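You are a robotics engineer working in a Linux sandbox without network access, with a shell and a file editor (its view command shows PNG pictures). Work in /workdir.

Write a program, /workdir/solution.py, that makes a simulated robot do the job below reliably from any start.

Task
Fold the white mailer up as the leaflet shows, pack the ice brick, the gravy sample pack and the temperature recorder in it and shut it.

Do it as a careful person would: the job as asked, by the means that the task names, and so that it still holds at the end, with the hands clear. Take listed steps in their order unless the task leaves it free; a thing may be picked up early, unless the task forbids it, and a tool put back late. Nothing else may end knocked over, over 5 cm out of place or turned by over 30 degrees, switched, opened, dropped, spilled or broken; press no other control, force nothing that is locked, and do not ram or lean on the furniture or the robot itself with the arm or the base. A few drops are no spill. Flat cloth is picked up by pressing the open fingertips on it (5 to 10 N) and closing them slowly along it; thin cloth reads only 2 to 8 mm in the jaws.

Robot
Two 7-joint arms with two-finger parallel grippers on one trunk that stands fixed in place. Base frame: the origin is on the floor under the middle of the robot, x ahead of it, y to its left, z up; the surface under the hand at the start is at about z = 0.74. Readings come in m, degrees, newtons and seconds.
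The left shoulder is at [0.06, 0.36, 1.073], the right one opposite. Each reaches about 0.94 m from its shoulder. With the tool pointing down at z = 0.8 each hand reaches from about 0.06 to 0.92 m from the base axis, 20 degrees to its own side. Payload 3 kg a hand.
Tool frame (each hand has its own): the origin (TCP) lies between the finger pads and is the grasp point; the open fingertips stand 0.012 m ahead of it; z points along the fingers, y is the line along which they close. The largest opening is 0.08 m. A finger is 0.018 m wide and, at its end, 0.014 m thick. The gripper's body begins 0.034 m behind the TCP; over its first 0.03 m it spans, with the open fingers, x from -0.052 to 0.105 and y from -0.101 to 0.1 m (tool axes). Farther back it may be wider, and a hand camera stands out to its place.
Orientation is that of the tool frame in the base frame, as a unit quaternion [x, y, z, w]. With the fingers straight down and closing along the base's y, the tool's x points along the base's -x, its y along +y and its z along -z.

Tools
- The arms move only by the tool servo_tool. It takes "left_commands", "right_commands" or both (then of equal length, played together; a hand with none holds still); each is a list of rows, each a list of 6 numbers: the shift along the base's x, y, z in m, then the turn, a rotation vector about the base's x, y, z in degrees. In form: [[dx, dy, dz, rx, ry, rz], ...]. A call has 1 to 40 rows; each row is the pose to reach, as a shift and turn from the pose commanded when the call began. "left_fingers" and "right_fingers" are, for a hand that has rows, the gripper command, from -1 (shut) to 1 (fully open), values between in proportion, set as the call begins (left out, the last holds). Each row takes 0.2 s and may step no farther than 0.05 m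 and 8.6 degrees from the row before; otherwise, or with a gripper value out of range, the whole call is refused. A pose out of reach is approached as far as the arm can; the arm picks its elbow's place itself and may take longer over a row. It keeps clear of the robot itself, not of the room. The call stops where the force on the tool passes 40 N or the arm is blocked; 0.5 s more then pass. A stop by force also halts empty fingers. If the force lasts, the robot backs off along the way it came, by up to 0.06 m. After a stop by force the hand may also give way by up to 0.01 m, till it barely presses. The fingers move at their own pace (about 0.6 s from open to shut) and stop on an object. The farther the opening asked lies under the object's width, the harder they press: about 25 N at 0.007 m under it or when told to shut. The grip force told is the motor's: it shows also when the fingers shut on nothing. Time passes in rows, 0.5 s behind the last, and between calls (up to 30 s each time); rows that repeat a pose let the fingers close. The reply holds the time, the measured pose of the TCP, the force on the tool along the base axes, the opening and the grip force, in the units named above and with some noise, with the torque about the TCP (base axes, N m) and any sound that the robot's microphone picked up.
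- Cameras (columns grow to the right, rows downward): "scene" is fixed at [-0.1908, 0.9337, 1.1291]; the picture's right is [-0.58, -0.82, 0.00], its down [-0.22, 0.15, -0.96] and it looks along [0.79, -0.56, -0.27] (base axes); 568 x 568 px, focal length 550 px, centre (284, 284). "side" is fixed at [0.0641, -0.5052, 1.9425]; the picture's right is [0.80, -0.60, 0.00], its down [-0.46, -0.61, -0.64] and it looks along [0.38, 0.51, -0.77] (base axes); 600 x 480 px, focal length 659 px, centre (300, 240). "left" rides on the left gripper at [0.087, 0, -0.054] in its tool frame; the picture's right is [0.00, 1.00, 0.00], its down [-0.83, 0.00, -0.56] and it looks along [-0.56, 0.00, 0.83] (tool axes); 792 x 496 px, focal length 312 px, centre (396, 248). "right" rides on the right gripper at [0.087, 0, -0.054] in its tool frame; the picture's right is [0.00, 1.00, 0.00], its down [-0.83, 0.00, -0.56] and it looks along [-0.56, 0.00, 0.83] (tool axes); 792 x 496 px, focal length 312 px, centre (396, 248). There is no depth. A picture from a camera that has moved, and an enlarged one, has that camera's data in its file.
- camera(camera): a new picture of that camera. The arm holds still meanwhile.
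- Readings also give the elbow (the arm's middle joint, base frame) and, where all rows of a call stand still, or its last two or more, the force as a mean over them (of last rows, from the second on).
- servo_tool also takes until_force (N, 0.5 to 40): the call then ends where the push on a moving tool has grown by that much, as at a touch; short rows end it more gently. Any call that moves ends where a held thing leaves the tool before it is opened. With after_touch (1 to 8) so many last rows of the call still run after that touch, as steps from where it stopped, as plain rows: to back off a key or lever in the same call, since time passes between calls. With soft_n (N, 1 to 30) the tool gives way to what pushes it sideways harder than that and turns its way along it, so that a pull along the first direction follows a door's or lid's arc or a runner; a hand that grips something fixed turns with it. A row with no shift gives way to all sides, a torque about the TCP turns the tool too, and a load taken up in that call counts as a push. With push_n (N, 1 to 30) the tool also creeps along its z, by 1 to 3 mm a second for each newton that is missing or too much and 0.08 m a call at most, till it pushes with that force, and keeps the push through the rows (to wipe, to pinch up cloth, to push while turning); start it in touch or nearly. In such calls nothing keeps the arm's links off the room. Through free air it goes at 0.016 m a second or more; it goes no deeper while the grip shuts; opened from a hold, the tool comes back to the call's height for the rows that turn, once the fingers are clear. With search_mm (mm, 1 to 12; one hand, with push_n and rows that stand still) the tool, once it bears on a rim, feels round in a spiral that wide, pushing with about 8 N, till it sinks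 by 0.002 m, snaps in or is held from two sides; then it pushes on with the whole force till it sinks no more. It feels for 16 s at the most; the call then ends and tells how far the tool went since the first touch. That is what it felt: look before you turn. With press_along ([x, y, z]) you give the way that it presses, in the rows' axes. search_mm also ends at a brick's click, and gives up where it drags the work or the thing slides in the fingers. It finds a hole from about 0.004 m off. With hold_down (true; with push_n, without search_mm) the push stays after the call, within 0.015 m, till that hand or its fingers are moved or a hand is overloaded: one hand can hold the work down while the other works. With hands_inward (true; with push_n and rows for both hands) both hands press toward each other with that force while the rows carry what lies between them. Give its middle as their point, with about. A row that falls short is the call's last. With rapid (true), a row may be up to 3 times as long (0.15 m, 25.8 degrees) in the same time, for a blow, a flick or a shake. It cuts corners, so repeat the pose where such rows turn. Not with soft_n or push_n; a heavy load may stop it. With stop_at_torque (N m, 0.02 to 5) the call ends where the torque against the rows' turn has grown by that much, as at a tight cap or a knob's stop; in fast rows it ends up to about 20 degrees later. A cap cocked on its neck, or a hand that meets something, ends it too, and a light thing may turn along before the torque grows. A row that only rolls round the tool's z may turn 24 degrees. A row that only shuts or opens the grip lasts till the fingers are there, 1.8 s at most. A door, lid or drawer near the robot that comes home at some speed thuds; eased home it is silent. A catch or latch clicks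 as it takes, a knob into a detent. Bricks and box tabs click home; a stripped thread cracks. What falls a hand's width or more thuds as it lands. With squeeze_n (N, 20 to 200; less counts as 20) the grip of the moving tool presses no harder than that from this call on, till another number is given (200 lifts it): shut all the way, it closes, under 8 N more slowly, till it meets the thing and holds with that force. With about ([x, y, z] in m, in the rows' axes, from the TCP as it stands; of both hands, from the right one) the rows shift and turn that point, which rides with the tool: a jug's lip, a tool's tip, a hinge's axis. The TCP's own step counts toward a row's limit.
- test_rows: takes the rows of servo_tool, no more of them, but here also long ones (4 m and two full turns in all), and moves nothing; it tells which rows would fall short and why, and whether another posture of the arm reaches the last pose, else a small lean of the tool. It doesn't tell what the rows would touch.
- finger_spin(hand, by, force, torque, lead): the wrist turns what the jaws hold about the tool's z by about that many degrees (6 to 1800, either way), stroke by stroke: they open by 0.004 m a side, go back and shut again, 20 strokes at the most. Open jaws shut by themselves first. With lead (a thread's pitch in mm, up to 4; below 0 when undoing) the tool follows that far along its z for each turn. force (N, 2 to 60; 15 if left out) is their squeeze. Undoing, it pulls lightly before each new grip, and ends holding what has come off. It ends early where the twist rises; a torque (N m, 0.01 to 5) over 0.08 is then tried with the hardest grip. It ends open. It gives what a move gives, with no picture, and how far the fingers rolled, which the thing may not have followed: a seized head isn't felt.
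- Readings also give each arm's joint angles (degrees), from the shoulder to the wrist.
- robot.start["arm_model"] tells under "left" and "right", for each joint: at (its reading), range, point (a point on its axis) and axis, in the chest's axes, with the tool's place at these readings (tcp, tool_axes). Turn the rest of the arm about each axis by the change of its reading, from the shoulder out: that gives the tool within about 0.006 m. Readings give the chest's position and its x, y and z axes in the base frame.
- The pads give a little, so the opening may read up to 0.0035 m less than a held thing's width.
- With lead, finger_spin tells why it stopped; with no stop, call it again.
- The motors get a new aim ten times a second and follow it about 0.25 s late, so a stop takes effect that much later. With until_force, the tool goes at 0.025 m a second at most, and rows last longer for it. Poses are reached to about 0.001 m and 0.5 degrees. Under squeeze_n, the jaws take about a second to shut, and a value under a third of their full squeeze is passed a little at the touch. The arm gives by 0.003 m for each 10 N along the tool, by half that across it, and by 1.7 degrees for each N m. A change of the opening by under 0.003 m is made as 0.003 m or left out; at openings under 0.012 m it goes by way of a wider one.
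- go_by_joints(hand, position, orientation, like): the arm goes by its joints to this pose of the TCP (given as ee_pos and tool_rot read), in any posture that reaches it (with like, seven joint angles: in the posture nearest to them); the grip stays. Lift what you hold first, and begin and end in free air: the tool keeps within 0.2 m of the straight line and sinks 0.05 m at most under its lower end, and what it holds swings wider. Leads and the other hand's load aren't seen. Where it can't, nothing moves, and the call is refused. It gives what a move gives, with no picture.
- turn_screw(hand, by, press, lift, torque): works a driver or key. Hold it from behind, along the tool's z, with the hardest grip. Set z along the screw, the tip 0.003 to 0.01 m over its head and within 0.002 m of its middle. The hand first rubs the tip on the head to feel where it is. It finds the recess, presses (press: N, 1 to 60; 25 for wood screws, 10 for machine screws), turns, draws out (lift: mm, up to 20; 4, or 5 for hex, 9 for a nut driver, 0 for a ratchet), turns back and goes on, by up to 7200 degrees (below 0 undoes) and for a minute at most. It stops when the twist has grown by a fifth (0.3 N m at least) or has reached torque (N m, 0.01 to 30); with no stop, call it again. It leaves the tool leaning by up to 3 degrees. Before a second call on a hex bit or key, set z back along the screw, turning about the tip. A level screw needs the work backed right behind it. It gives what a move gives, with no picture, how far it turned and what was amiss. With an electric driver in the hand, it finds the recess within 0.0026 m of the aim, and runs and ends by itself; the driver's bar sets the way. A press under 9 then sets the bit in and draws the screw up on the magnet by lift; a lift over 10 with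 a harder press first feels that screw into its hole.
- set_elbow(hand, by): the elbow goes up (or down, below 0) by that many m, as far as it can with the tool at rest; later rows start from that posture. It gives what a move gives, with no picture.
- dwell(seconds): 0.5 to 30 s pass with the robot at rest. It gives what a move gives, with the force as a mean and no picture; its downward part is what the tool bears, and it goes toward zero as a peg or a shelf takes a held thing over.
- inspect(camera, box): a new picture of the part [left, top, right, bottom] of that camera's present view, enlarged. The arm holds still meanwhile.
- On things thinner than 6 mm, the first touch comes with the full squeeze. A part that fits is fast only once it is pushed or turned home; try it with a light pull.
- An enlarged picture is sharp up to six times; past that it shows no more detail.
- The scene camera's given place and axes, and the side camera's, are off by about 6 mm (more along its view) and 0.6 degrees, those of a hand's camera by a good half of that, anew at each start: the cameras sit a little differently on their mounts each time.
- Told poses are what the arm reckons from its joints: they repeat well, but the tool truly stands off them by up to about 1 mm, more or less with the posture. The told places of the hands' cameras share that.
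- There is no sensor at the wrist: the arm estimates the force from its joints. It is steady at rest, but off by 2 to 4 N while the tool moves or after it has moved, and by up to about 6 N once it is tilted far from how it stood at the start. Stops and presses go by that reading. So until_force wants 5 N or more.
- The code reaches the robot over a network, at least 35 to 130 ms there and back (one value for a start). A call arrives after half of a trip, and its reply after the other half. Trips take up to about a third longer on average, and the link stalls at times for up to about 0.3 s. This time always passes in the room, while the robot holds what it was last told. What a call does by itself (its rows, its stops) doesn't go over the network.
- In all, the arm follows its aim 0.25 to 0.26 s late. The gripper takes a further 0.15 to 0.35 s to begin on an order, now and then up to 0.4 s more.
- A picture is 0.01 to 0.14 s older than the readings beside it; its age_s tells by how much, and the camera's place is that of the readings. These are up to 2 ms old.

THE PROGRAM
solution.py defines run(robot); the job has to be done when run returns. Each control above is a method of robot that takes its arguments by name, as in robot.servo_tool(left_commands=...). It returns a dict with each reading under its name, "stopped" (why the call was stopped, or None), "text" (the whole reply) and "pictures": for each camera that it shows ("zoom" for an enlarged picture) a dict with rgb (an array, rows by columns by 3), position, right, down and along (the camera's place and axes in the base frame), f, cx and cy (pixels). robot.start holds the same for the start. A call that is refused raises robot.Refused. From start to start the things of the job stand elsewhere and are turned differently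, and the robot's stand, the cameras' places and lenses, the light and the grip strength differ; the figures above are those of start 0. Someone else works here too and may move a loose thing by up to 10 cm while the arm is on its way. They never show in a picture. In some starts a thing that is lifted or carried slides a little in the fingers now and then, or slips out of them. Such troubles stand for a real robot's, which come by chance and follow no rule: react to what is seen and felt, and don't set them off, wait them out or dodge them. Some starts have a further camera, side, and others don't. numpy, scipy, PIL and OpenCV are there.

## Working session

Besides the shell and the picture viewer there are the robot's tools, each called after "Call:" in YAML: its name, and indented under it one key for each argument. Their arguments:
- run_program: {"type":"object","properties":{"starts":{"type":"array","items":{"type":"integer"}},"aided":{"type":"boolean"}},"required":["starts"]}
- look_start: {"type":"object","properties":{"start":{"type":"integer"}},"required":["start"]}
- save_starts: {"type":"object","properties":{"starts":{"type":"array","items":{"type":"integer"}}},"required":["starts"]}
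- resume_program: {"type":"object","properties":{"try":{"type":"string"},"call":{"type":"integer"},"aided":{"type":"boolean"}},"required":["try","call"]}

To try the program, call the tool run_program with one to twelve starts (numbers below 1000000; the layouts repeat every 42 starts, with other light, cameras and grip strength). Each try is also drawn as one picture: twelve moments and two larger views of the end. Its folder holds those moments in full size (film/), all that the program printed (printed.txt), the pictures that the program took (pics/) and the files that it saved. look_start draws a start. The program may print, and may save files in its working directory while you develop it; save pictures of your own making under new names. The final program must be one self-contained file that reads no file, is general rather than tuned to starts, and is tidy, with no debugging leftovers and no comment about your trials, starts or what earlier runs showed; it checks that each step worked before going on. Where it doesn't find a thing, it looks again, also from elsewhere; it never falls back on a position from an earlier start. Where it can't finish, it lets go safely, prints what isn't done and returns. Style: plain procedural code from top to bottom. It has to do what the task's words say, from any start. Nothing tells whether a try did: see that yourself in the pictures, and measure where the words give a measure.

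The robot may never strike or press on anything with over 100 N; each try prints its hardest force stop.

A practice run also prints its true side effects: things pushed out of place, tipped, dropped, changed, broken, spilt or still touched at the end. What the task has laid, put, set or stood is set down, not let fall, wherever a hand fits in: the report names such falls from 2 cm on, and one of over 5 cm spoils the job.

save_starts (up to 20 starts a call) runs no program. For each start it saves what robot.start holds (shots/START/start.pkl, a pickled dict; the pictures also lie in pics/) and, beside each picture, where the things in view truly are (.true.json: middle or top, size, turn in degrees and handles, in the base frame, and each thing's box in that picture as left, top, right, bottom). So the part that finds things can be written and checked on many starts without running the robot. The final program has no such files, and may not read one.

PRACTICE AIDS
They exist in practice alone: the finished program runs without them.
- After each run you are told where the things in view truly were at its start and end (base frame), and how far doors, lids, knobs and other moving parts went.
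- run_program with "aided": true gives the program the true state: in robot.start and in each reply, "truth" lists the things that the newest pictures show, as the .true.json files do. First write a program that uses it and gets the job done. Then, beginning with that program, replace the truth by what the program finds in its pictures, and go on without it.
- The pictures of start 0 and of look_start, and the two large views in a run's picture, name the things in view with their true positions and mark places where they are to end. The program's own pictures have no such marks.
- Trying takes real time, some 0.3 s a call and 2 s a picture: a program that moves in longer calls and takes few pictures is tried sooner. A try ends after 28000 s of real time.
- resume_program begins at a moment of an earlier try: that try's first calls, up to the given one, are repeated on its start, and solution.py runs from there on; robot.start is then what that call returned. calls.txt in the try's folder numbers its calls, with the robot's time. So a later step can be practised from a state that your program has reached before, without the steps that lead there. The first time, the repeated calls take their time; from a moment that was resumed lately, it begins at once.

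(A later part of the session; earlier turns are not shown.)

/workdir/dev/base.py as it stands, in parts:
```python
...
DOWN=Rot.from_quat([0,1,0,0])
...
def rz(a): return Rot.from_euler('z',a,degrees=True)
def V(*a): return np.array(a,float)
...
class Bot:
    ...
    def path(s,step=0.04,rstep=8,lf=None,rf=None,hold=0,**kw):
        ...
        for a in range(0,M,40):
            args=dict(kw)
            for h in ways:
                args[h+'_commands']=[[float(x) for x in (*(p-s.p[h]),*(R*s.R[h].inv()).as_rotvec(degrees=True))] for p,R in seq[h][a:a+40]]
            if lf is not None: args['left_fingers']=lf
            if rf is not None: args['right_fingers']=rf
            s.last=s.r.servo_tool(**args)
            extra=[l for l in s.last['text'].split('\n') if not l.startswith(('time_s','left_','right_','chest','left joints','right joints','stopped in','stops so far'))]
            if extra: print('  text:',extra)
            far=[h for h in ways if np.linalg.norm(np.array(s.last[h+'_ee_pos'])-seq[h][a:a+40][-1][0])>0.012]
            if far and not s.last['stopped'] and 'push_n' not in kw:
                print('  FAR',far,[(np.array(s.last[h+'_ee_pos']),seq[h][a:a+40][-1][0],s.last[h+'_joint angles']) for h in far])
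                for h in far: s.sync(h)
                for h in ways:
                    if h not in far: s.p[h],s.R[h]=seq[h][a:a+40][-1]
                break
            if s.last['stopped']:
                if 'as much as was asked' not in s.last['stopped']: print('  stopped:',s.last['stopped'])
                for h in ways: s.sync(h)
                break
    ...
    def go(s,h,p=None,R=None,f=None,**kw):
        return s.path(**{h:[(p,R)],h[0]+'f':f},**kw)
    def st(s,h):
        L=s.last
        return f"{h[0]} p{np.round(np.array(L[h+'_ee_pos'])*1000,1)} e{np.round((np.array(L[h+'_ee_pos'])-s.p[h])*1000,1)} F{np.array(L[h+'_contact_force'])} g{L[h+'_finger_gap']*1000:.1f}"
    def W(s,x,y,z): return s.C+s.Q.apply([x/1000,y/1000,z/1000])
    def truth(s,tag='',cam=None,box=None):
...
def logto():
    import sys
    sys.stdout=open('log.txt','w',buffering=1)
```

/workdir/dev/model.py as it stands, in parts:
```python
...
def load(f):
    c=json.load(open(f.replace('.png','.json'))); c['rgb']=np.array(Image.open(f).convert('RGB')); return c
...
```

```bash
cd /workdir; cat $(ls -d runs/* | tail -1)/log.txt
```

```text
[start]  M[0.509, 0.205, 0.741] th-1 tilt0
['white mailer', 'ice brick', 'inside', 'gravy sample pack', 'temperature recorder', 'left back ear', 'left outer wall', 'left wall top', 'left lid wing', 'left inner wall', 'back wall', 'lid', 'right inner wall', 'left front ear', 'right wall top', 'front wall']
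r p[417.7  41.2 753.2] e[-0.4 -0.4 -0.1] F[ 1.4 -0.1  0. ] g0.0 l p[416.6 256.2 755. ] e[-0.3 -0.4  3. ] F[-2.3  2.5 12.1] g0.0
r p[418.   47.6 752.9] e[-0.3 -2.  -0.4] F[ 0.4 -4.6  0.9] g0.0 l p[416.7 256.2 755. ] e[-0.2 -0.4  3. ] F[-1.9  2.5 11.5] g0.0
[contact]  M[0.509, 0.205, 0.742] th-1 tilt0
r p[418.4  48.8 761.9] e[ 0.1 -2.3 -1. ] F[ 0.2 -4.6  0.9] g0.0
[lift 10]  M[0.509, 0.205, 0.742] th-1 tilt0 RFe=9.3
r p[418.8  51.3 771.2] e[ 0.4 -3.  -0.9] F[-0.3 -5.4  0.2] g0.0
[lift 20]  M[0.51, 0.205, 0.742] th-1 tilt0 RFe=18.9
r p[418.8  56.5 781.5] e[ 0.4 -2.5  0.7] F[-0.1 -5.3  1.9] g0.0
[lift 30]  M[0.51, 0.206, 0.742] th-1 tilt0 RFe=30.9
r p[419.   62.5 789.8] e[ 0.5 -2.   1.1] F[-1.5 -4.7  3.6] g0.0
[lift 40]  M[0.51, 0.206, 0.742] th-1 tilt0 RFe=41.6
r p[418.8  69.1 796.8] e[ 0.1 -2.2  1.4] F[-0.1 -3.3  3.7] g0.0
[lift 50]  M[0.51, 0.206, 0.742] th-1 tilt0 RFe=51.8
r p[419.2  78.4 802.4] e[ 0.4 -0.8  1.5] F[ 0.8 -2.2  2.2] g0.0
[lift 60]  M[0.51, 0.206, 0.742] th-1 tilt0 RFe=62.9
r p[419.2  87.7 806.2] e[ 0.3 -0.1  1.2] F[ 0.  -0.6  2.6] g0.0
[lift 70]  M[0.51, 0.206, 0.742] th-1 tilt0 RFe=73.3
[released]  M[0.51, 0.206, 0.742] th-1 tilt0 RFe=34.2
[clear]  M[0.51, 0.206, 0.742] th-1 tilt0 RFe=34.2
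[gripped]  M[0.518, 0.224, 0.742] th-5 tilt0 RFe=25.2
r p[419.  125.  786.1] e[-0.  -0.3  0.2] F[1.  1.5 0.5] g0.0 [-0.19, 0.08, -0.01]
[held 75]  M[0.526, 0.242, 0.742] th-8 tilt0 RFe=25.4
[rest]  M[0.526, 0.242, 0.742] th-8 tilt0 RFe=25.4
[gripped]  M[0.536, 0.259, 0.742] th-12 tilt0 RFe=25.3
r p[428.1 184.6 787. ] e[-0.1 -0.2 -0.5] F[-0.3  0.2  1.4] g0.0 [0.05, 0.02, -0.13]
[held 90]  M[0.547, 0.278, 0.742] th-16 tilt0 RFe=25.4
[rest]  M[0.547, 0.278, 0.742] th-16 tilt0 RFe=25.4
[gripped]  M[0.559, 0.293, 0.742] th-20 tilt0 RFe=25.2
r p[444.4 241.6 786.7] e[-0.3 -0.4 -0.1] F[0.  0.8 0.9] g0.0 [-0.15, 0.06, -0.03]
[held 100]  M[0.572, 0.309, 0.742] th-24 tilt0 RFe=25.4
  text: ['right hand out of reach, approached as far as the arm can: row 2 (row 2: the arm would meet the other arm; short by 0.023 m and 0.0 degrees)']
  FAR ['right'] [(array([0.4556, 0.269 , 0.8072]), array([0.4575, 0.2731, 0.8301]), [73.1, 65.6, -27.1, 57.3, 24.4, 72.1, 73.1])]
[rest]  M[0.572, 0.309, 0.742] th-24 tilt0 RFe=25.4
[gripped]  M[0.58, 0.322, 0.742] th-27 tilt0 RFe=23.0
  text: ['right hand out of reach, approached as far as the arm can: row 10 (row 10: the arm would meet the other arm; short by 0.006 m and 7.0 degrees)']
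r p[459.6 283.8 787. ] e[-4.2 -8.4  2.3] F[-0.5 -0.3 -1. ] g0.2 [0.0, 0.1, -0.08]
[held 110]  M[0.58, 0.322, 0.742] th-27 tilt0 RFe=25.4
  text: ['right hand out of reach, approached as far as the arm can: row 1 (row 1: the arm would meet the other arm; short by 0.021 m and 0.0 degrees)']
  FAR ['right'] [(array([0.4597, 0.2841, 0.7881]), array([0.4707, 0.3056, 0.8261]), [71.9, 71.2, -28.1, 49.8, 27.6, 72.6, 76.1])]
[rest]  M[0.58, 0.322, 0.742] th-27 tilt0 RFe=25.4
[gripped]  M[0.59, 0.336, 0.742] th-30 tilt0 RFe=23.5
  text: ['right hand out of reach, approached as far as the arm can: row 8 (row 8: the arm would meet the other arm; short by 0.007 m and 8.0 degrees)']
  FAR ['right'] [(array([0.4659, 0.3015, 0.7875]), array([0.4761, 0.3186, 0.7813]), [72.7, 72.5, -29.8, 48.9, 30.8, 68.2, 78.7])]
r p[465.9 301.5 787.5] e[0. 0. 0.] F[1.1 0.2 0.6] g0.0 [0.04, 0.08, -0.1]
[held 120]  M[0.59, 0.336, 0.742] th-30 tilt0 RFe=25.4
  text: ['right hand out of reach, approached as far as the arm can: row 1 (row 1: the arm would meet the other arm; short by 0.005 m and 7.0 degrees)']
  FAR ['right'] [(array([0.4659, 0.3015, 0.7874]), array([0.4761, 0.3186, 0.7813]), [72.7, 72.5, -29.8, 48.9, 30.9, 68.2, 78.6])]
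  text: ['right hand out of reach, approached as far as the arm can: row 1 (row 1: the arm is stretched; short by 0.013 m and 7.0 degrees)']
  FAR ['right'] [(array([0.4659, 0.3015, 0.7874]), array([0.4871, 0.3377, 0.8194]), [72.7, 72.5, -29.8, 48.9, 30.9, 68.2, 78.6])]
[rest]  M[0.59, 0.336, 0.742] th-30 tilt0 RFe=25.4
[gripped]  M[0.6, 0.349, 0.742] th-33 tilt0 RFe=23.1
  text: ['right hand out of reach, approached as far as the arm can: row 6 (row 6: the arm would meet the other arm; short by 0.005 m and 6.0 degrees)']
  FAR ['right'] [(array([0.4727, 0.3169, 0.7865]), array([0.4889, 0.3431, 0.7767]), [73.5, 74.0, -31.6, 48.0, 33.7, 63.7, 81.1])]
r p[472.7 316.9 786.5] e[0. 0. 0.] F[-0.3  0.6 -0.6] g0.0 [-0.04, 0.01, -0.11]
[held 130]  M[0.6, 0.349, 0.742] th-33 tilt0 RFe=25.4
  text: ['right hand out of reach, approached as far as the arm can: row 1 (row 1: the arm would meet the other arm; short by 0.005 m and 7.0 degrees)']
  FAR ['right'] [(array([0.4728, 0.3171, 0.7878]), array([0.4889, 0.3431, 0.7767]), [73.5, 73.8, -31.6, 48.2, 33.7, 63.7, 81.1])]
  text: ['right hand out of reach, approached as far as the arm can: row 1 (row 1: the arm is stretched; short by 0.011 m and 7.0 degrees)']
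  FAR ['right'] [(array([0.4728, 0.3171, 0.7878]), array([0.5043, 0.3669, 0.8104]), [73.5, 73.8, -31.6, 48.2, 33.7, 63.7, 81.1])]
[rest]  M[0.6, 0.349, 0.742] th-33 tilt0 RFe=25.4
[gripped]  M[0.61, 0.361, 0.742] th-36 tilt0 RFe=22.0
  text: ['right hand out of reach, approached as far as the arm can: row 6 (row 6: the arm would meet the other arm; short by 0.005 m and 6.0 degrees)']
r p[478.3 333.5 786.5] e[-3.  -3.5 -1. ] F[-0.2  0.8  0. ] g0.3 [-0.23, -0.03, 0.01]
[held 90]  M[0.61, 0.361, 0.742] th-36 tilt0 RFe=25.3
  text: ['right hand out of reach, approached as far as the arm can: row 1 (row 1: the arm would meet the other arm; short by 0.012 m and 0.0 degrees)']
  FAR ['right'] [(array([0.4783, 0.3329, 0.7963]), array([0.4813, 0.337 , 0.8315]), [74.2, 74.4, -32.9, 47.4, 35.8, 60.0, 83.6])]
[rest]  M[0.61, 0.361, 0.742] th-36 tilt0 RFe=25.3
[gripped]  M[0.621, 0.371, 0.742] th-38 tilt0 RFe=24.0
r p[482.4 339.6 784.4] e[ 0.5  0.4 -0.3] F[-0.2  1.3 -0.3] g0.0 [-0.18, 0.07, -0.03]
[held 70]  M[0.621, 0.371, 0.742] th-38 tilt0 RFe=25.3
[rest]  M[0.621, 0.371, 0.742] th-38 tilt0 RFe=25.3
[gripped]  M[0.633, 0.382, 0.742] th-41 tilt0 RFe=22.5
  text: ['right hand out of reach, approached as far as the arm can: row 6 (row 6: the arm is stretched; short by 0.005 m and 6.0 degrees)']
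  FAR ['right'] [(array([0.4946, 0.3609, 0.7859]), array([0.509 , 0.3766, 0.7865]), [73.7, 81.2, -36.5, 39.8, 39.7, 52.3, 90.2])]
r p[494.6 360.9 785.9] e[0. 0. 0.] F[-0.8  0.9 -2.3] g0.4 [-0.1, -0.04, -0.16]
[held 102]  M[0.634, 0.383, 0.742] th-42 tilt0 RFe=25.2
  text: ['right hand out of reach, approached as far as the arm can: row 1 (row 1: the arm is stretched; short by 0.006 m and 7.0 degrees)']
  FAR ['right'] [(array([0.4946, 0.3609, 0.7857]), array([0.5099, 0.3797, 0.7865]), [73.7, 81.3, -36.6, 39.7, 39.6, 52.3, 90.2])]
  text: ['right hand out of reach, approached as far as the arm can: row 1 (row 1: the arm is stretched; short by 0.014 m and 7.0 degrees)']
  FAR ['right'] [(array([0.4946, 0.3609, 0.7858]), array([0.5161, 0.3865, 0.8295]), [73.7, 81.3, -36.6, 39.7, 39.6, 52.3, 90.2])]
[rest]  M[0.634, 0.383, 0.742] th-42 tilt0 RFe=25.2
[later]  M[0.634, 0.383, 0.742] th-42 tilt0 RFe=25.2
```

```bash
cd /workdir
python3 - <<'EOF'
s=open('dev/base.py').read()
s=s.replace("if extra: print('  text:',extra)","if extra: print('  text:',str(extra).replace('out of reach, approached as far as the arm can','OOR')[:150])")
s=s.replace("""print('  FAR',far,[(np.array(s.last[h+'_ee_pos']),seq[h][a:a+40][-1][0],s.last[h+'_joint angles']) for h in far])""","""print('  FAR',far,[np.array(s.last[h+'_ee_pos']) for h in far]); s.bad+=1
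                if s.bad>2: raise SystemExit""").replace("s.T={}","s.T={}; s.bad=0")
open('dev/base.py','w').write(s)
EOF
cat dev/base.py > solution.py; cat >> solution.py <<'EOF'
def run(robot):
    logto()
    b=Bot(robot); W=b.W
    box=[290,240,440,350]
    b.truth('start','scene',box)
    Q=b.Q
    RH=Q*rz(-90)*DOWN; RW=Q*rz(90)*DOWN
    b.path(left=[(W(-93,65,100),RH),(W(-93,65,22),RH)],right=[(W(-88,-166,100),RW),(W(-88,-166,20),RW)],lf=-1,rf=-1)
    b.path(left=[(W(-93,65,12),RH)],right=[(W(-88,-165,13.3),RW)],step=0.002)
    b.go('right',W(-88,-157,13.3),step=0.001)
    b.truth('contact','scene',[380,270,440,320])
    p0=b.p['right'].copy()
    def arc(a):
        t=np.radians(a); return Q.apply(V(0,0.055*(1-np.cos(t))+min(a,30)*0.00007,0.055*np.sin(t)))
    b.path(right=[(p0+arc(x),None) for x in np.linspace(0,55,16)]); b.truth('lift')
    def corner(a,r=48):
        t=np.radians(a); return W(-88,-95-r*np.cos(t)-1.5*np.sin(t)-9,1.5+r*np.sin(t)-1.5*np.cos(t)+12)
    def back():
        b.go('right',W(-88,-175,max(32,(b.p['right'][2]-0.74)*1000)),step=0.01)
    back(); b.truth('rest')
    for t in (1,5,20):
        b.last=robot.dwell(seconds=t); b.truth(f' after {t}')
    for tgt,hold in ((75,0),(75,0),(75,20),(90,0),(105,0),(120,0),(135,0),(150,0),(165,0),(165,20),(175,0)):
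        a0=b.T['right front ear']['now']
        b.go('right',W(-88,-175,30))
        if a0<40:
            b.go('right',W(-88,-95-55*np.cos(np.radians(a0))-12,12+55*np.sin(np.radians(a0))-8),step=0.01)
            b.path(right=[(W(-88,-95-55*np.cos(np.radians(x))-10,12+55*np.sin(np.radians(x))-8),None) for x in np.linspace(a0,min(tgt,90),10)])
        b.path(right=[(corner(x),None) for x in np.linspace(min(tgt,90),tgt,10)],step=0.01)
        if hold: b.last=robot.dwell(seconds=hold)
        b.truth(f'held {tgt} {hold}s'); print('   ',b.st('right'))
        if tgt>90: b.path(right=[(corner(x),None) for x in np.linspace(tgt,90,10)],step=0.01)
        back(); b.truth('   rest')
    b.last=robot.dwell(seconds=30); b.truth('later','scene',box)
EOF
```

```text
(no output)
```

Call:
run_program:
  starts: [13]
  aided: true

```text
start 13: the program ran to its end; ended at 207 s after 58 calls; force stops 0; side effects: sample box front is still touched; picture: runs/021_start13/film.png
truly, at the start (base frame, m): white mailer middle [0.509, 0.205, 0.741], turned -91.0 degrees; ice brick middle [0.441, -0.219, 0.748], turned 154.0 degrees; white mailer inside top [0.513, 0.205, 0.743], turned -91.0 degrees; gravy sample pack middle [0.604, -0.243, 0.748], turned 106.0 degrees; temperature recorder middle [0.697, -0.028, 0.748], turned -155.0 degrees; white mailer left back ear middle [0.604, 0.324, 0.741], turned to 0.0 degrees (shut 90.0, open 0.0); white mailer left outer wall middle [0.512, 0.338, 0.741], turned to -0.0 degrees (shut 90.0, open 0.0); white mailer left wall top middle [0.512, 0.376, 0.741], turned to 0.0 degrees (shut 90.0, open 0.0); white mailer left lid wing middle [0.697, 0.314, 0.741], turned to 0.0 degrees (shut 90.0, open 0.0); white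 mailer left inner wall middle [0.513, 0.413, 0.741], turned to 0.0 degrees (shut 90.0, open 0.0); white mailer back wall middle [0.603, 0.203, 0.741], turned to -0.0 degrees (shut 90.0, open 0.0); white mailer lid middle [0.695, 0.201, 0.741], turned to -0.0 degrees (shut 90.0, open 0.0); white mailer right inner wall middle [0.505, -0.003, 0.741], turned to 0.0 degrees (shut 90.0, open 0.0); white mailer left front ear middle [0.419, 0.328, 0.741], turned to -0.0 degrees (shut 90.0, open 0.0); white mailer right wall top middle [0.506, 0.034, 0.741], turned to 0.0 degrees (shut 90.0, open 0.0); white mailer front wall middle [0.416, 0.207, 0.741], turned to 0.0 degrees (shut 90.0, open 0.0)
truly, at the end (base frame, m): white mailer middle [0.51, 0.205, 0.742], turned -91.0 degrees; ice brick middle [0.441, -0.219, 0.748], turned 154.0 degrees; white mailer inside top [0.514, 0.205, 0.743], turned -91.0 degrees; gravy sample pack middle [0.604, -0.243, 0.748], turned 106.0 degrees; temperature recorder middle [0.697, -0.028, 0.748], turned -155.0 degrees; white mailer left front ear middle [0.42, 0.328, 0.742], turned to 0.0 degrees (shut 90.0, open 0.0); white mailer front wall middle [0.417, 0.207, 0.741], turned to 0.0 degrees (shut 90.0, open 0.0); white mailer right front ear middle [0.416, 0.117, 0.767], turned to 100.4 degrees (shut 90.0, open 0.0); white mailer right wall top middle [0.507, 0.035, 0.742], turned to -0.0 degrees (shut 90.0, open 0.0); white mailer right inner wall middle [0.506, -0.003, 0.742], turned to -0.0 degrees (shut 90.0, open 0.0); white mailer right outer wall middle [0.508, 0.072, 0.742], turned to 0.0 degrees (shut 90.0, open 0.0); white mailer left outer wall middle [0.512, 0.338, 0.742], turned to 0.0 degrees (shut 90.0, open 0.0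); white mailer left wall top middle [0.513, 0.376, 0.742], turned to -0.0 degrees (shut 90.0, open 0.0); white mailer left inner wall middle [0.513, 0.413, 0.742], turned to -0.0 degrees (shut 90.0, open 0.0); white mailer left back ear middle [0.604, 0.325, 0.742], turned to 0.0 degrees (shut 90.0, open 0.0); white mailer back wall middle [0.604, 0.204, 0.742], turned to -0.0 degrees (shut 90.0, open 0.0)
truly, parts that move: white mailer left back ear turns from 90 (shut) to 0 (open) degrees: 0 at the start, 0 to 0 on the way, 0 at the end; white mailer left outer wall turns from 90 (shut) to 0 (open) degrees: -0 at the start, -0 to -0 on the way, 0 at the end; white mailer left wall top turns from 90 (shut) to 0 (open) degrees: 0 at the start, 0 to 0 on the way, -0 at the end; white mailer left lid wing turns from 90 (shut) to 0 (open) degrees: 0 at the start, 0 to 0 on the way, 0 at the end; white mailer left inner wall turns from 90 (shut) to 0 (open) degrees: 0 at the start, 0 to 0 on the way, -0 at the end; white mailer back wall turns from 90 (shut) to 0 (open) degrees: -0 at the start, -0 to -0 on the way, -0 at the end; white mailer lid turns from 90 (shut) to 0 (open) degrees: -0 at the start, -0 to -0 on the way, -0 at the end; white mailer right inner wall turns from 90 (shut) to 0 (open) degrees: 0 at the start, 0 to 0 on the way, -0 at the end
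```

```bash
cd /workdir; cat $(ls -d runs/* | tail -1)/log.txt
```

```text
[start]  M[0.509, 0.205, 0.741] th-1 tilt0
[contact]  M[0.509, 0.205, 0.742] th-1 tilt0
[lift]  M[0.51, 0.206, 0.742] th-1 tilt0 RFe=57.0
[rest]  M[0.51, 0.205, 0.742] th-1 tilt0 RFe=24.7
[ after 1]  M[0.51, 0.205, 0.742] th-1 tilt0 RFe=24.7
[ after 5]  M[0.51, 0.205, 0.742] th-1 tilt0 RFe=24.7
[ after 20]  M[0.51, 0.205, 0.742] th-1 tilt0 RFe=24.7
[held 75 0s]  M[0.51, 0.205, 0.742] th-1 tilt0 RFe=76.4
    r p[419.3  88.7 799.5] e[-0.7  0.   0. ] F[0.3 0.2 0.3] g0.0
[   rest]  M[0.51, 0.205, 0.742] th-1 tilt0 RFe=39.8
[held 75 0s]  M[0.51, 0.205, 0.742] th-1 tilt0 RFe=76.0
    r p[420.   88.2 799.2] e[ 0.  -0.5 -0.3] F[-1.1 -0.7  0.1] g0.0
[   rest]  M[0.51, 0.205, 0.742] th-1 tilt0 RFe=41.9
[held 75 20s]  M[0.51, 0.205, 0.742] th-1 tilt0 RFe=76.3
    r p[419.3  88.6 799.3] e[-0.7 -0.1 -0.2] F[ 0.7  0.4 -1.4] g0.0
[   rest]  M[0.51, 0.205, 0.742] th-1 tilt0 RFe=43.4
[held 90 0s]  M[0.51, 0.205, 0.742] th-1 tilt0 RFe=88.9
    r p[419.6 100.5 801.4] e[-0.6 -0.6 -0.1] F[-0.8 -0.5 -0.2] g0.0
[   rest]  M[0.51, 0.205, 0.742] th-1 tilt0 RFe=48.2
[held 105 0s]  M[0.51, 0.205, 0.742] th-1 tilt0 RFe=104.6
    r p[419.5 113.5 799.7] e[-0.9 -0.  -0.6] F[-0.7 -0.1  0.4] g0.0
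[   rest]  M[0.51, 0.205, 0.742] th-1 tilt0 RFe=55.2
[held 120 0s]  M[0.51, 0.205, 0.742] th-1 tilt0 RFe=119.5
    r p[420.4 124.9 795.6] e[-0.2 -0.3 -0.2] F[-1.5  0.2 -0.4] g0.0
[   rest]  M[0.51, 0.205, 0.742] th-1 tilt0 RFe=62.2
[held 135 0s]  M[0.51, 0.205, 0.742] th-1 tilt0 RFe=134.8
    r p[420.1 135.1 788.5] e[-0.7 -0.3 -0. ] F[-0.1 -0.1  0.2] g0.0
[   rest]  M[0.51, 0.205, 0.742] th-1 tilt0 RFe=69.6
[held 150 0s]  M[0.51, 0.205, 0.742] th-1 tilt0 RFe=149.7
    r p[420.1 142.9 778.6] e[-0.8 -0.5 -0.2] F[-0.6 -1.2  0.3] g0.0
[   rest]  M[0.51, 0.205, 0.742] th-1 tilt0 RFe=77.3
[held 165 0s]  M[0.51, 0.205, 0.742] th-1 tilt0 RFe=165.1
    r p[420.7 148.  767.1] e[-0.3 -0.5 -0.3] F[ 0.  -0.2  0.6] g0.0
[   rest]  M[0.51, 0.205, 0.742] th-1 tilt0 RFe=85.4
[held 165 20s]  M[0.51, 0.205, 0.742] th-1 tilt0 RFe=164.6
    r p[420.4 147.8 767.4] e[-0.6 -0.7  0. ] F[-0.1  0.2  1.2] g0.0
[   rest]  M[0.51, 0.205, 0.742] th-1 tilt0 RFe=98.8
[held 175 0s]  M[0.51, 0.205, 0.742] th-1 tilt0 RFe=172.0
    r p[420.8 149.7 761.6] e[-0.2 -0.5  2.4] F[-1.7 -3.6  7.8] g0.0
[   rest]  M[0.51, 0.205, 0.742] th-1 tilt0 RFe=100.5
[later]  M[0.51, 0.205, 0.742] th-1 tilt0 RFe=100.4
```

```bash
cd /workdir
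python3 -c "
import pickle
st=pickle.load(open('shots/0/start.pkl','rb'))
for h in('left','right'): print(h,st['arm_model'][h]['range'],st['arm_model'][h]['at'])
"
cat > dev/lib.py <<'EOF'
import numpy as np
from scipy.spatial.transform import Rotation as Rot
np.set_printoptions(precision=1,suppress=True,linewidth=200)
DOWN=Rot.from_quat([0,1,0,0]); HANDS=('left','right'); TABLE=740.
SHORT={'left outer wall':'Lo','left wall top':'Lt','left inner wall':'Li','right outer wall':'Ro','right wall top':'Rt','right inner wall':'Ri','front wall':'F','back wall':'B','lid':'lid','tuck flap':'tuck','left front ear':'LFe','left back ear':'LBe','right front ear':'RFe','right back ear':'RBe','left lid wing':'Lw','right lid wing':'Rw'}
class S: robot=None; last=None; pose={}; box=np.zeros(3); A={}; T={}; bad=0
def V(*a): return np.array(a,float)
def cs(a): return V(np.cos(np.radians(a)),np.sin(np.radians(a)))
def rot2(a): c,s=cs(a); return np.array([[c,-s],[s,c]])
def wrap(a,mid=0): return (a-mid+180)%360-180+mid
def rotation(q): return Rot.from_rotvec([q[4],q[5],0],degrees=True)*Rot.from_euler('z',q[3],degrees=True)*DOWN
def yaw_mid(h,p): return np.degrees(np.arctan2(p[1]-(360 if h=='left' else -360),p[0]-60))+(-45 if h=='left' else 45)
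def measured(h):
    p=np.array(S.last[h+'_ee_pos'])*1000; R=Rot.from_quat(S.last[h+'_tool_rot'])*DOWN.inv()
    u=R.apply([0,0,1]); ax=np.cross([0,0,1],u); n=np.linalg.norm(ax)
    t=ax/max(n,1e-9)*np.degrees(np.arctan2(n,u[2]))
    yaw=(Rot.from_rotvec(t,degrees=True).inv()*R).as_rotvec(degrees=True)[2]
    return V(*p,wrap(yaw,S.pose[h][3] if h in S.pose else yaw_mid(h,p)),t[0],t[1])
def P(h,x,y,z,cam,lean=0,to=0,at=(0,0,0)):
    """box-frame pose; cam = direction of the camera side, lean = tilt of the wrist toward direction `to`; at = tool point placed there"""
    xy=S.box[:2]+rot2(S.box[2])@V(x,y)
    q=V(*xy,TABLE+z,wrap(S.box[2]+cam+180,yaw_mid(h,xy)),*(lean*cs(S.box[2]+to+90)))
    q[:3]-=rotation(q).apply(at)
    return q
def up(h,d): return S.pose[h]+V(0,0,d,0,0,0)
def shift(h,x,y,z=0): return S.pose[h]+V(*(rot2(S.box[2])@V(x,y)),z,0,0,0)
def move(step=40,turn=8,hold=0,lf=None,rf=None,**kw):
    ways={h:np.atleast_2d(kw.pop(h)) for h in HANDS if h in kw}
    cur={h:S.pose[h] for h in ways}; seq={h:[] for h in ways}
    for k in range(max(len(w) for w in ways.values())):
        nxt={h:w[min(k,len(w)-1)] for h,w in ways.items()}
        n=max(1,*(int(np.ceil(max(np.linalg.norm((nxt[h]-cur[h])[:3])/step,np.linalg.norm((nxt[h]-cur[h])[3:])/turn)-1e-6)) for h in ways))
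        for h in ways: seq[h]+=[cur[h]+(nxt[h]-cur[h])*i/n for i in range(1,n+1)]
        cur=nxt
    for h in ways: seq[h]+=[seq[h][-1]]*hold
    for a in range(0,len(seq[h]),40):
        args=dict(kw)
        for h in ways:
            R0=rotation(S.pose[h]).inv()
            args[h+'_commands']=[[float(x) for x in (*((q-S.pose[h])[:3]/1000),*(rotation(q)*R0).as_rotvec(degrees=True))] for q in seq[h][a:a+40]]
        if lf is not None: args['left_fingers']=lf
        if rf is not None: args['right_fingers']=rf
        S.last=S.robot.servo_tool(**args)
        for h in ways: S.pose[h]=seq[h][a:a+40][-1]
        extra=[l for l in S.last['text'].split('\n') if not l.startswith(('time_s','left_','right_','chest','left joints','right joints','stopped in','stops so far'))]
        if extra: print('  text:',str(extra).replace('out of reach, approached as far as the arm can','OOR')[:170])
        short=[h for h in ways if h+' hand out of reach' in S.last['text']]
        if S.last['stopped'] or short:
            if S.last['stopped']: print('  stopped:',S.last['stopped'][:90])
            for h in (HANDS if S.last['stopped'] and 'limit' in S.last['stopped'] else ways if S.last['stopped'] else short): S.pose[h]=measured(h)
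            S.bad+=bool(short)
            if S.bad>2: raise SystemExit
            return False
    return True
def go(h,way,gap=None,**kw):
    return move(**{h:way,h[0]+'f':None if gap is None else gap/40-1},**kw)
def dwell(t): S.last=S.robot.dwell(seconds=t)
def other(h): return HANDS[h=='left']
def st(h):
    m=measured(h); b=rot2(-S.box[2])
    return f"{h[0]} box{V(*(b@(m[:2]-S.box[:2])),m[2]-TABLE)} e{(m-S.pose[h])[:3]} F{np.array(S.last[h+'_contact_force'])} g{S.last[h+'_finger_gap']*1000:.1f}"
def truth(tag='',cam=None,box=None,hands=()):
    if cam: S.last=S.robot.camera(camera=cam) if box is None else S.robot.inspect(camera=cam,box=box)
    o=''
    for t in S.last.get('truth',[]):
        n=t['name'].replace('white mailer ',''); S.T[n]=t
        if n in SHORT:
            S.A[SHORT[n]]=t['now']; o+=f" {SHORT[n]}={t['now']:.0f}" if abs(t['now'])>1.5 else ''
        if n=='white mailer':
            S.box=V(t['centre'][0]*1000,t['centre'][1]*1000,wrap(t['yaw']+90,S.box[2])); o=f" M({S.box[0]:.0f},{S.box[1]:.0f},{t['centre'][2]*1000-740:.0f}) th{S.box[2]:.0f} tilt{t['tilt']}"+o
    if tag: print(f"[{tag}]",o,*(st(h) for h in hands))
def zoom(cam,x=0,y=0,z=0,r=150,tag='zoom'):
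    c=S.robot.start['pictures'][cam] if cam in S.robot.start.get('pictures',{}) else CAMS[cam]
    d=V(*(S.box[:2]+rot2(S.box[2])@V(x,y)),TABLE+z)/1000-c['position']; w=d@c['along']
    u,v,k=c['cx']+c['f']*(d@c['right'])/w,c['cy']+c['f']*(d@c['down'])/w,c['f']*r/1000/w
    H,W=2*c['cy'],2*c['cx']
    truth(tag,cam,[int(max(0,u-k)),int(max(0,v-k*.8)),int(min(W,u+k)),int(min(H,v+k*.8))])
CAMS={}
def begin(robot):
    import sys
    sys.stdout=open('log.txt','w',buffering=1)
    S.robot=robot; S.last=robot.start; S.pose={}; S.bad=0
    for h in HANDS: S.pose[h]=measured(h)
    for c in('scene','side'):
        if c not in robot.start.get('pictures',{}):
            S.last=robot.camera(camera=c); CAMS[c]=S.last['pictures'][c]
    truth('begin')
def travel(h,q,z=150,**kw):
    a=S.pose[h].copy(); b=q.copy(); a[2]=b[2]=max(a[2],b[2],TABLE+z)
    return go(h,[a,b,q],**kw)
def hold_floor(h,x,y,cam,lean=0,gap=0,depth=4,to=None):
    to=cam if to is None else to
    at=(9*np.sign(lean)*cs(to-cam)[0],0,12)
    travel(h,P(h,x,y,10,cam,lean,to,at),gap=gap); go(h,P(h,x,y,3-depth,cam,lean,to,at),step=2)
def lift_flap(h,hinge,out,L,to=55):
    o=cs(out)
    def tip(r,a): c,s=cs(a); return P(h,*(V(*hinge)+o*(r*c)),1.3+r*s,out,at=(-9,0,12))
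    travel(h,tip(L+6,0)+V(0,0,7,0,0,0),gap=0); go(h,tip(L+6,0),step=2); go(h,tip(L-2,0),step=1)
    go(h,[tip(L-2,a)-V(*(rot2(S.box[2])@o)*min(a,30)*.06,0,0,0,0)+V(0,0,2*cs(a)[1],0,0,0) for a in np.linspace(0,to,16)[1:]])
def corner(h,hinge,out,r,a,lean=0):
    c,s=cs(a); return P(h,*(V(*hinge)+cs(out)*(r*c+1.5*s)),1.5+r*s-1.5*c,out,lean,out,at=(-9,0,12))
def pinch(h,hinge,out,r,a,side=1):
    c,s=cs(a); return P(h,*(V(*hinge)+cs(out)*r*c),1.5+r*s,out+90*side,90-a,out)
EOF
cat dev/lib.py > solution.py; cat >> solution.py <<'EOF'
def run(robot):
    begin(robot); L,R=HANDS
    zoom('side',-60,0,0,110); print(list(S.A))
    hold_floor(R,20,30,0)
    hg=(-58.9,30)
    lift_flap(L,hg,180,68.8,60); truth('lift',hands=HANDS)
    go(L,shift(L,-30,0)); truth('rest')
    go(R,up(R,30)); go(R,shift(R,110,0)); go(R,P(R,130,30,22,0)); hold_floor(R,110,30,0)
    go(L,P(L,-140,30,40,180))
    for a in (60,75,90,105,120,135,150):
        go(L,corner(L,hg,180,60,a) if a>=90 else P(L,-58.9-69*cs(a)[0],30,60*cs(a)[1]-5,180,at=(-9,0,12)),step=5); truth(f'push {a}',hands=[L])
    dwell(15); zoom('scene',0,0,0,150)
    go(L,[corner(L,hg,180,60,a) for a in np.linspace(150,70,12)]); go(L,up(L,60)); truth('rest')
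    go(R,up(R,150)); go(R,shift(R,100,0))
    a=S.A['F']
    travel(L,pinch(L,(-58.9,45),180,56,a,-1),gap=30); go(L,S.pose[L],gap=0,hold=6,squeeze_n=30)
    go(L,pinch(L,(-58.9,45),180,56,90,-1)); truth('pinched',hands=[L])
    zoom('side',-60,-100,30,80); print(list(S.A))
    travel(R,P(R,-30,-135,50,-90),gap=0)
    def ear(e,r=45): c,s=cs(e); return P(R,-58.9+r*s+12*c*(1 if e<=0 else -1),-95-r*c+12*s*(1 if e<=0 else -1),50,-90)
    for e in (-10,-30,-50,-70):
        go(R,ear(e),step=5); truth(f'ear {e}',hands=[R])
    dwell(10); go(R,up(R,50)); truth('rest')
EOF
```

```text
left [[-164.0, 164.0], [-99.0, 99.0], [-164.0, 164.0], [6.0, 174.0], [-164.0, 164.0], [-33.0, 179.0], [-209.0, 119.0]] [0.22, -21.06, 4.05, 153.98, 1.98, 47.04, 2.69]
right [[-164.0, 164.0], [-99.0, 99.0], [-164.0, 164.0], [6.0, 174.0], [-164.0, 164.0], [-33.0, 179.0], [-209.0, 119.0]] [22.23, -0.83, 5.34, 129.06, -0.01, 51.72, 27.56]
```

Call:
run_program:
  starts: [7]
  aided: true

```text
start 7: the program ran to its end; ended at 20 s after 5 calls; force stops 0; side effects: none; picture: runs/022_start7/film.png
truly, at the start (base frame, m): white mailer middle [0.543, 0.179, 0.741], turned 172.0 degrees; ice brick middle [0.464, -0.238, 0.748], turned -20.0 degrees; white mailer inside top [0.543, 0.175, 0.743], turned 172.0 degrees; gravy sample pack middle [0.641, -0.199, 0.748], turned 37.0 degrees; temperature recorder middle [0.754, -0.03, 0.748], turned -61.0 degrees; white mailer front wall middle [0.555, 0.271, 0.741], turned to 0.0 degrees (shut 90.0, open 0.0); white mailer left front ear middle [0.676, 0.254, 0.741], turned to -0.0 degrees (shut 90.0, open 0.0); white mailer left outer wall middle [0.675, 0.161, 0.741], turned to -0.0 degrees (shut 90.0, open 0.0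); white mailer left wall top middle [0.712, 0.156, 0.741], turned to 0.0 degrees (shut 90.0, open 0.0); white mailer back wall middle [0.531, 0.086, 0.741], turned to -0.0 degrees (shut 90.0, open 0.0); white mailer right front ear middle [0.435, 0.286, 0.741], turned to -0.0 degrees (shut 90.0, open 0.0); white mailer left back ear middle [0.651, 0.072, 0.741], turned to 0.0 degrees (shut 90.0, open 0.0); white mailer left inner wall middle [0.749, 0.152, 0.741], turned to 0.0 degrees (shut 90.0, open 0.0); white mailer right outer wall middle [0.411, 0.197, 0.741], turned to -0.0 degrees (shut 90.0, open 0.0); white mailer right wall top middle [0.374, 0.202, 0.741], turned to -0.0 degrees (shut 90.0, open 0.0); white mailer right back ear middle [0.411, 0.104, 0.741], turned to 0.0 degrees (shut 90.0, open 0.0)
truly, at the end (base frame, m): white mailer middle [0.543, 0.179, 0.741], turned 172.0 degrees; ice brick middle [0.464, -0.238, 0.748], turned -20.0 degrees; white mailer inside top [0.543, 0.175, 0.743], turned 172.0 degrees; gravy sample pack middle [0.641, -0.199, 0.748], turned 37.0 degrees; temperature recorder middle [0.754, -0.03, 0.748], turned -61.0 degrees; white mailer back wall middle [0.531, 0.086, 0.741], turned to -0.0 degrees (shut 90.0, open 0.0); white mailer left back ear middle [0.651, 0.072, 0.741], turned to 0.0 degrees (shut 90.0, open 0.0); white mailer lid middle [0.519, -0.005, 0.741], turned to -0.0 degrees (shut 90.0, open 0.0); white mailer left outer wall middle [0.675, 0.161, 0.741], turned to -0.0 degrees (shut 90.0, open 0.0); white mailer front wall middle [0.555, 0.271, 0.741], turned to 0.0 degrees (shut 90.0, open 0.0); white mailer left lid wing middle [0.63, -0.02, 0.741], turned to 0.0 degrees (shut 90.0, open 0.0);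 white mailer left front ear middle [0.676, 0.254, 0.741], turned to -0.0 degrees (shut 90.0, open 0.0); white mailer right back ear middle [0.411, 0.104, 0.741], turned to 0.0 degrees (shut 90.0, open 0.0); white mailer left wall top middle [0.712, 0.156, 0.741], turned to 0.0 degrees (shut 90.0, open 0.0); white mailer right lid wing middle [0.407, 0.01, 0.741], turned to 0.0 degrees (shut 90.0, open 0.0); white mailer right outer wall middle [0.411, 0.197, 0.741], turned to -0.0 degrees (shut 90.0, open 0.0)
truly, parts that move: white mailer front wall turns from 90 (shut) to 0 (open) degrees: 0 at the start, 0 to 0 on the way, 0 at the end; white mailer left front ear turns from 90 (shut) to 0 (open) degrees: -0 at the start, -0 to -0 on the way, -0 at the end; white mailer left outer wall turns from 90 (shut) to 0 (open) degrees: -0 at the start, -0 to -0 on the way, -0 at the end; white mailer left wall top turns from 90 (shut) to 0 (open) degrees: 0 at the start, 0 to 0 on the way, 0 at the end; white mailer back wall turns from 90 (shut) to 0 (open) degrees: -0 at the start, -0 to -0 on the way, -0 at the end; white mailer right front ear turns from 90 (shut) to 0 (open) degrees: -0 at the start, -0 to -0 on the way, -0 at the end; white mailer left back ear turns from 90 (shut) to 0 (open) degrees: 0 at the start, 0 to 0 on the way, 0 at the end; white mailer left inner wall turns from 90 (shut) to 0 (open) degrees: 0 at the start, 0 to 0 on the way, 0 at the end
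```

```bash
cd /workdir; cat $(ls -d runs/* | tail -1)/log.txt
```

```text
[begin]  M(543,179,1) th-98 tilt0
[zoom]  M(543,179,1) th-98 tilt0
['F', 'LFe', 'Lo', 'Lt', 'B', 'RFe', 'LBe', 'Li', 'Ro', 'Rt', 'RBe']
  text: ['right hand OOR: row 9 (row 9: the arm would meet the other arm; short by 0.006 m and 2.0 degrees)']
  text: ['right hand OOR: row 31 (row 31: the arm would meet the other arm; short by 0.004 m and 0.0 degrees)']
  text: ['left hand OOR: row 2 (row 2: the arm would meet the other arm; short by 0.006 m and 8.0 degrees)']
```

```bash
cd /workdir; cat >> dev/lib.py <<'EOF'
def park(*hs):
    w={}
    for h in hs:
        k=1 if h=='left' else -1
        a=S.pose[h].copy(); a[2]=max(a[2],TABLE+150)
        w[h]=[a,V(480,70+k*380,TABLE+240,-90*k,0,0)]
    move(**w)
EOF
python3 - <<'EOF'
s=open('solution.py').read()
r=s[s.index('def run(robot)'):].replace("begin(robot); L,R=HANDS","begin(robot); L,R=HANDS; park(L,R)")
open('solution.py','w').write(open('dev/lib.py').read()+r)
EOF
```

```text
(no output)
```

Call:
run_program:
  starts: [7]
  aided: true

```text
start 7: the program ran to its end; ended at 77 s after 35 calls; force stops 1, the hardest at 40 N; side effects: none; picture: runs/023_start7/film.png
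truly, at the start (base frame, m): white mailer middle [0.543, 0.179, 0.741], turned 172.0 degrees; ice brick middle [0.464, -0.238, 0.748], turned -20.0 degrees; white mailer inside top [0.543, 0.175, 0.743], turned 172.0 degrees; gravy sample pack middle [0.641, -0.199, 0.748], turned 37.0 degrees; temperature recorder middle [0.754, -0.03, 0.748], turned -61.0 degrees; white mailer front wall middle [0.555, 0.271, 0.741], turned to 0.0 degrees (shut 90.0, open 0.0); white mailer left front ear middle [0.676, 0.254, 0.741], turned to -0.0 degrees (shut 90.0, open 0.0); white mailer left outer wall middle [0.675, 0.161, 0.741], turned to -0.0 degrees (shut 90.0, open 0.0); white mailer left wall top middle [0.712, 0.156, 0.741], turned to 0.0 degrees (shut 90.0, open 0.0); white mailer back wall middle [0.531, 0.086, 0.741], turned to -0.0 degrees (shut 90.0, open 0.0); white mailer right front ear middle [0.435, 0.286, 0.741], turned to -0.0 degrees (shut 90.0, open 0.0); white mailer left back ear middle [0.651, 0.072, 0.741], turned to 0.0 degrees (shut 90.0, open 0.0); white mailer left inner wall middle [0.749, 0.152, 0.741], turned to 0.0 degrees (shut 90.0, open 0.0); white mailer right outer wall middle [0.411, 0.197, 0.741], turned to -0.0 degrees (shut 90.0, open 0.0); white mailer right wall top middle [0.374, 0.202, 0.741], turned to -0.0 degrees (shut 90.0, open 0.0); white mailer right back ear middle [0.411, 0.104, 0.741], turned to 0.0 degrees (shut 90.0, open 0.0)
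truly, at the end (base frame, m): white mailer middle [0.543, 0.179, 0.742], turned 173.0 degrees; ice brick middle [0.464, -0.238, 0.748], turned -20.0 degrees; white mailer inside top [0.543, 0.175, 0.743], turned 173.0 degrees; gravy sample pack middle [0.641, -0.199, 0.748], turned 37.0 degrees; temperature recorder middle [0.754, -0.03, 0.748], turned -61.0 degrees; white mailer front wall middle [0.555, 0.271, 0.742], turned to -0.0 degrees (shut 90.0, open 0.0); white mailer left front ear middle [0.676, 0.255, 0.742], turned to 0.0 degrees (shut 90.0, open 0.0); white mailer left outer wall middle [0.675, 0.162, 0.742], turned to 0.0 degrees (shut 90.0, open 0.0); white mailer left wall top middle [0.713, 0.157, 0.742], turned to -0.0 degrees (shut 90.0, open 0.0); white mailer back wall middle [0.531, 0.086, 0.742], turned to -0.0 degrees (shut 90.0, open 0.0); white mailer right back ear middle [0.411, 0.103, 0.742], turned to 0.0 degrees (shut 90.0, open 0.0); white mailer right front ear middle [0.435, 0.286, 0.742], turned to 0.0 degrees (shut 90.0, open 0.0); white mailer left back ear middle [0.652, 0.072, 0.742], turned to 0.0 degrees (shut 90.0, open 0.0); white mailer left inner wall middle [0.75, 0.152, 0.742], turned to -0.0 degrees (shut 90.0, open 0.0); white mailer right outer wall middle [0.411, 0.196, 0.742], turned to 0.0 degrees (shut 90.0, open 0.0); white mailer right lid wing middle [0.407, 0.01, 0.742], turned to 0.0 degrees (shut 90.0, open 0.0)
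truly, parts that move: white mailer front wall turns from 90 (shut) to 0 (open) degrees: 0 at the start, 0 to 0.1 on the way, -0 at the end; white mailer left front ear turns from 90 (shut) to 0 (open) degrees: -0 at the start, -0 to -0 on the way, 0 at the end; white mailer left outer wall turns from 90 (shut) to 0 (open) degrees: -0 at the start, -0 to -0 on the way, 0 at the end; white mailer left wall top turns from 90 (shut) to 0 (open) degrees: 0 at the start, 0 to 0 on the way, -0 at the end; white mailer back wall turns from 90 (shut) to 0 (open) degrees: -0 at the start, -0 to -0 on the way, -0 at the end; white mailer right front ear turns from 90 (shut) to 0 (open) degrees: -0 at the start, -0 to -0 on the way, 0 at the end; white mailer left back ear turns from 90 (shut) to 0 (open) degrees: 0 at the start, 0 to 0 on the way, 0 at the end; white mailer left inner wall turns from 90 (shut) to 0 (open) degrees: 0 at the start, 0 to 0 on the way, -0 at the end
```

```bash
cd /workdir; cat $(ls -d runs/* | tail -1)/log.txt
```

```text
[begin]  M(543,179,1) th-98 tilt0
[zoom]  M(543,179,1) th-98 tilt0
['F', 'LFe', 'Lo', 'Lt', 'B', 'RFe', 'LBe', 'Li', 'Ro', 'Rt', 'RBe', 'tuck', 'Ri', 'lid', 'Lw', 'Rw']
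[lift]  M(543,179,1) th-97 tilt0 l box[-99.2  31.2  72.6] e[-0.5  0.3 -0.3] F[-1.2  1.3 -0.4] g0.0 r box[20.  30.4 15.1] e[0.8 0.4 4.1] F[-0.3 -1.7  5.8] g0.0
[rest]  M(543,179,1) th-97 tilt0
[push 60]  M(544,179,1) th-97 tilt0 l box[-102.2   29.    59.1] e[-0.1 -0.1  0.1] F[-0.6 -0.2  0.7] g0.0
[push 75]  M(544,179,1) th-97 tilt0 l box[-85.8  30.2  65.6] e[0.2 0.  0.6] F[-2.  -1.4  1.4] g0.0
[push 90]  M(544,179,1) th-97 tilt0 l box[-69.3  29.8  73.8] e[-0.2 -0.   0.3] F[-0.1 -2.  -0.6] g0.0
[push 105]  M(544,179,1) th-97 tilt0 l box[-53.7  30.3  71.6] e[ 0.3 -0.2 -0.2] F[0.2 0.6 1.3] g0.0
[push 120]  M(544,179,1) th-97 tilt0 l box[-39.4  30.1  66.4] e[0.1 0.1 0.2] F[-0.6 -1.3 -0.7] g0.0
[push 135]  M(544,179,1) th-97 tilt0 l box[-26.7  29.5  57. ] e[-0.5  0.2  0. ] F[-0.7 -1.5 -0.8] g0.0
[push 150]  M(544,179,1) th-97 tilt0 l box[-16.4  30.   44.5] e[-0.  -0.3 -0.3] F[-1.4 -0.8  0.6] g0.0
[zoom]  M(544,179,1) th-97 tilt0
[rest]  M(543,179,1) th-97 tilt0
  stopped: stopped in row 20 (left hand): the force on the tool passed its limit at 40 N (the reading
[pinched]  M(543,179,2) th-97 tilt0 l box[-58.9  45.2  58.2] e[0.2 0.  0.7] F[0.  0.6 0. ] g0.0
[zoom]  M(543,179,2) th-97 tilt0
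['F', 'LFe', 'Lo', 'Lt', 'B', 'RFe', 'LBe', 'Li', 'Ro', 'Rt', 'RBe', 'tuck', 'Ri', 'lid', 'Lw', 'Rw']
  text: ['right hand OOR: row 8 (row 8: the arm would meet the other arm; short by 0.009 m and 3.0 degrees)']
  text: ['right hand OOR: row 1 (row 1: the arm would meet the other arm; short by 0.004 m and 1.0 degrees)']
[ear -10]  M(543,179,2) th-97 tilt0 r box[ 77.  -61.2 161.1] e[0. 0. 0.] F[ 0.8  0.7 -0.7] g0.0
  text: ['right hand OOR: row 1 (row 1: the arm would meet the other arm; short by 0.005 m and 1.0 degrees)']
```

```bash
cd /workdir; python3 - <<'EOF'
s=open('dev/lib.py').read()
a=s.index('def lift_flap'); b=s.index('def corner')
s=s[:a]+'''def lift_flap(h,hinge,out,L,to=55,z0=-0.7,over=3):
    def tip(r,a,dz=0): c,s=cs(a); return P(h,*(V(*hinge)+cs(out)*(r*c-over-min(a,30)*.05)),dz+r*s,out,at=(-9,0,12))
    travel(h,tip(L+over+5,0,6),gap=0); go(h,tip(L+over+5,0,z0),step=1.5); print('  down',st(h))
    go(h,tip(L,0,z0),step=1); print('  push',st(h))
    go(h,[tip(L,a) for a in np.linspace(0,8,5)]); truth('  lift8',hands=[h])
    go(h,[tip(L,a) for a in np.linspace(8,to,14)[1:]])
'''+s[b:]
open('dev/lib.py','w').write(s)
s=open('solution.py').read()
r=s[s.index('def run(robot)'):].replace("truth('lift',hands=HANDS)","truth('lift',hands=HANDS)\n    if S.A['F']<30: return").replace("travel(R,P(R,-30,-135,50,-90),gap=0)","travel(R,P(R,-30,-140,50,-90),gap=0)").replace("(-58.9,45)","(-58.9,75)")
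open('solution.py','w').write(open('dev/lib.py').read()+r)
EOF
```

```text
(no output)
```

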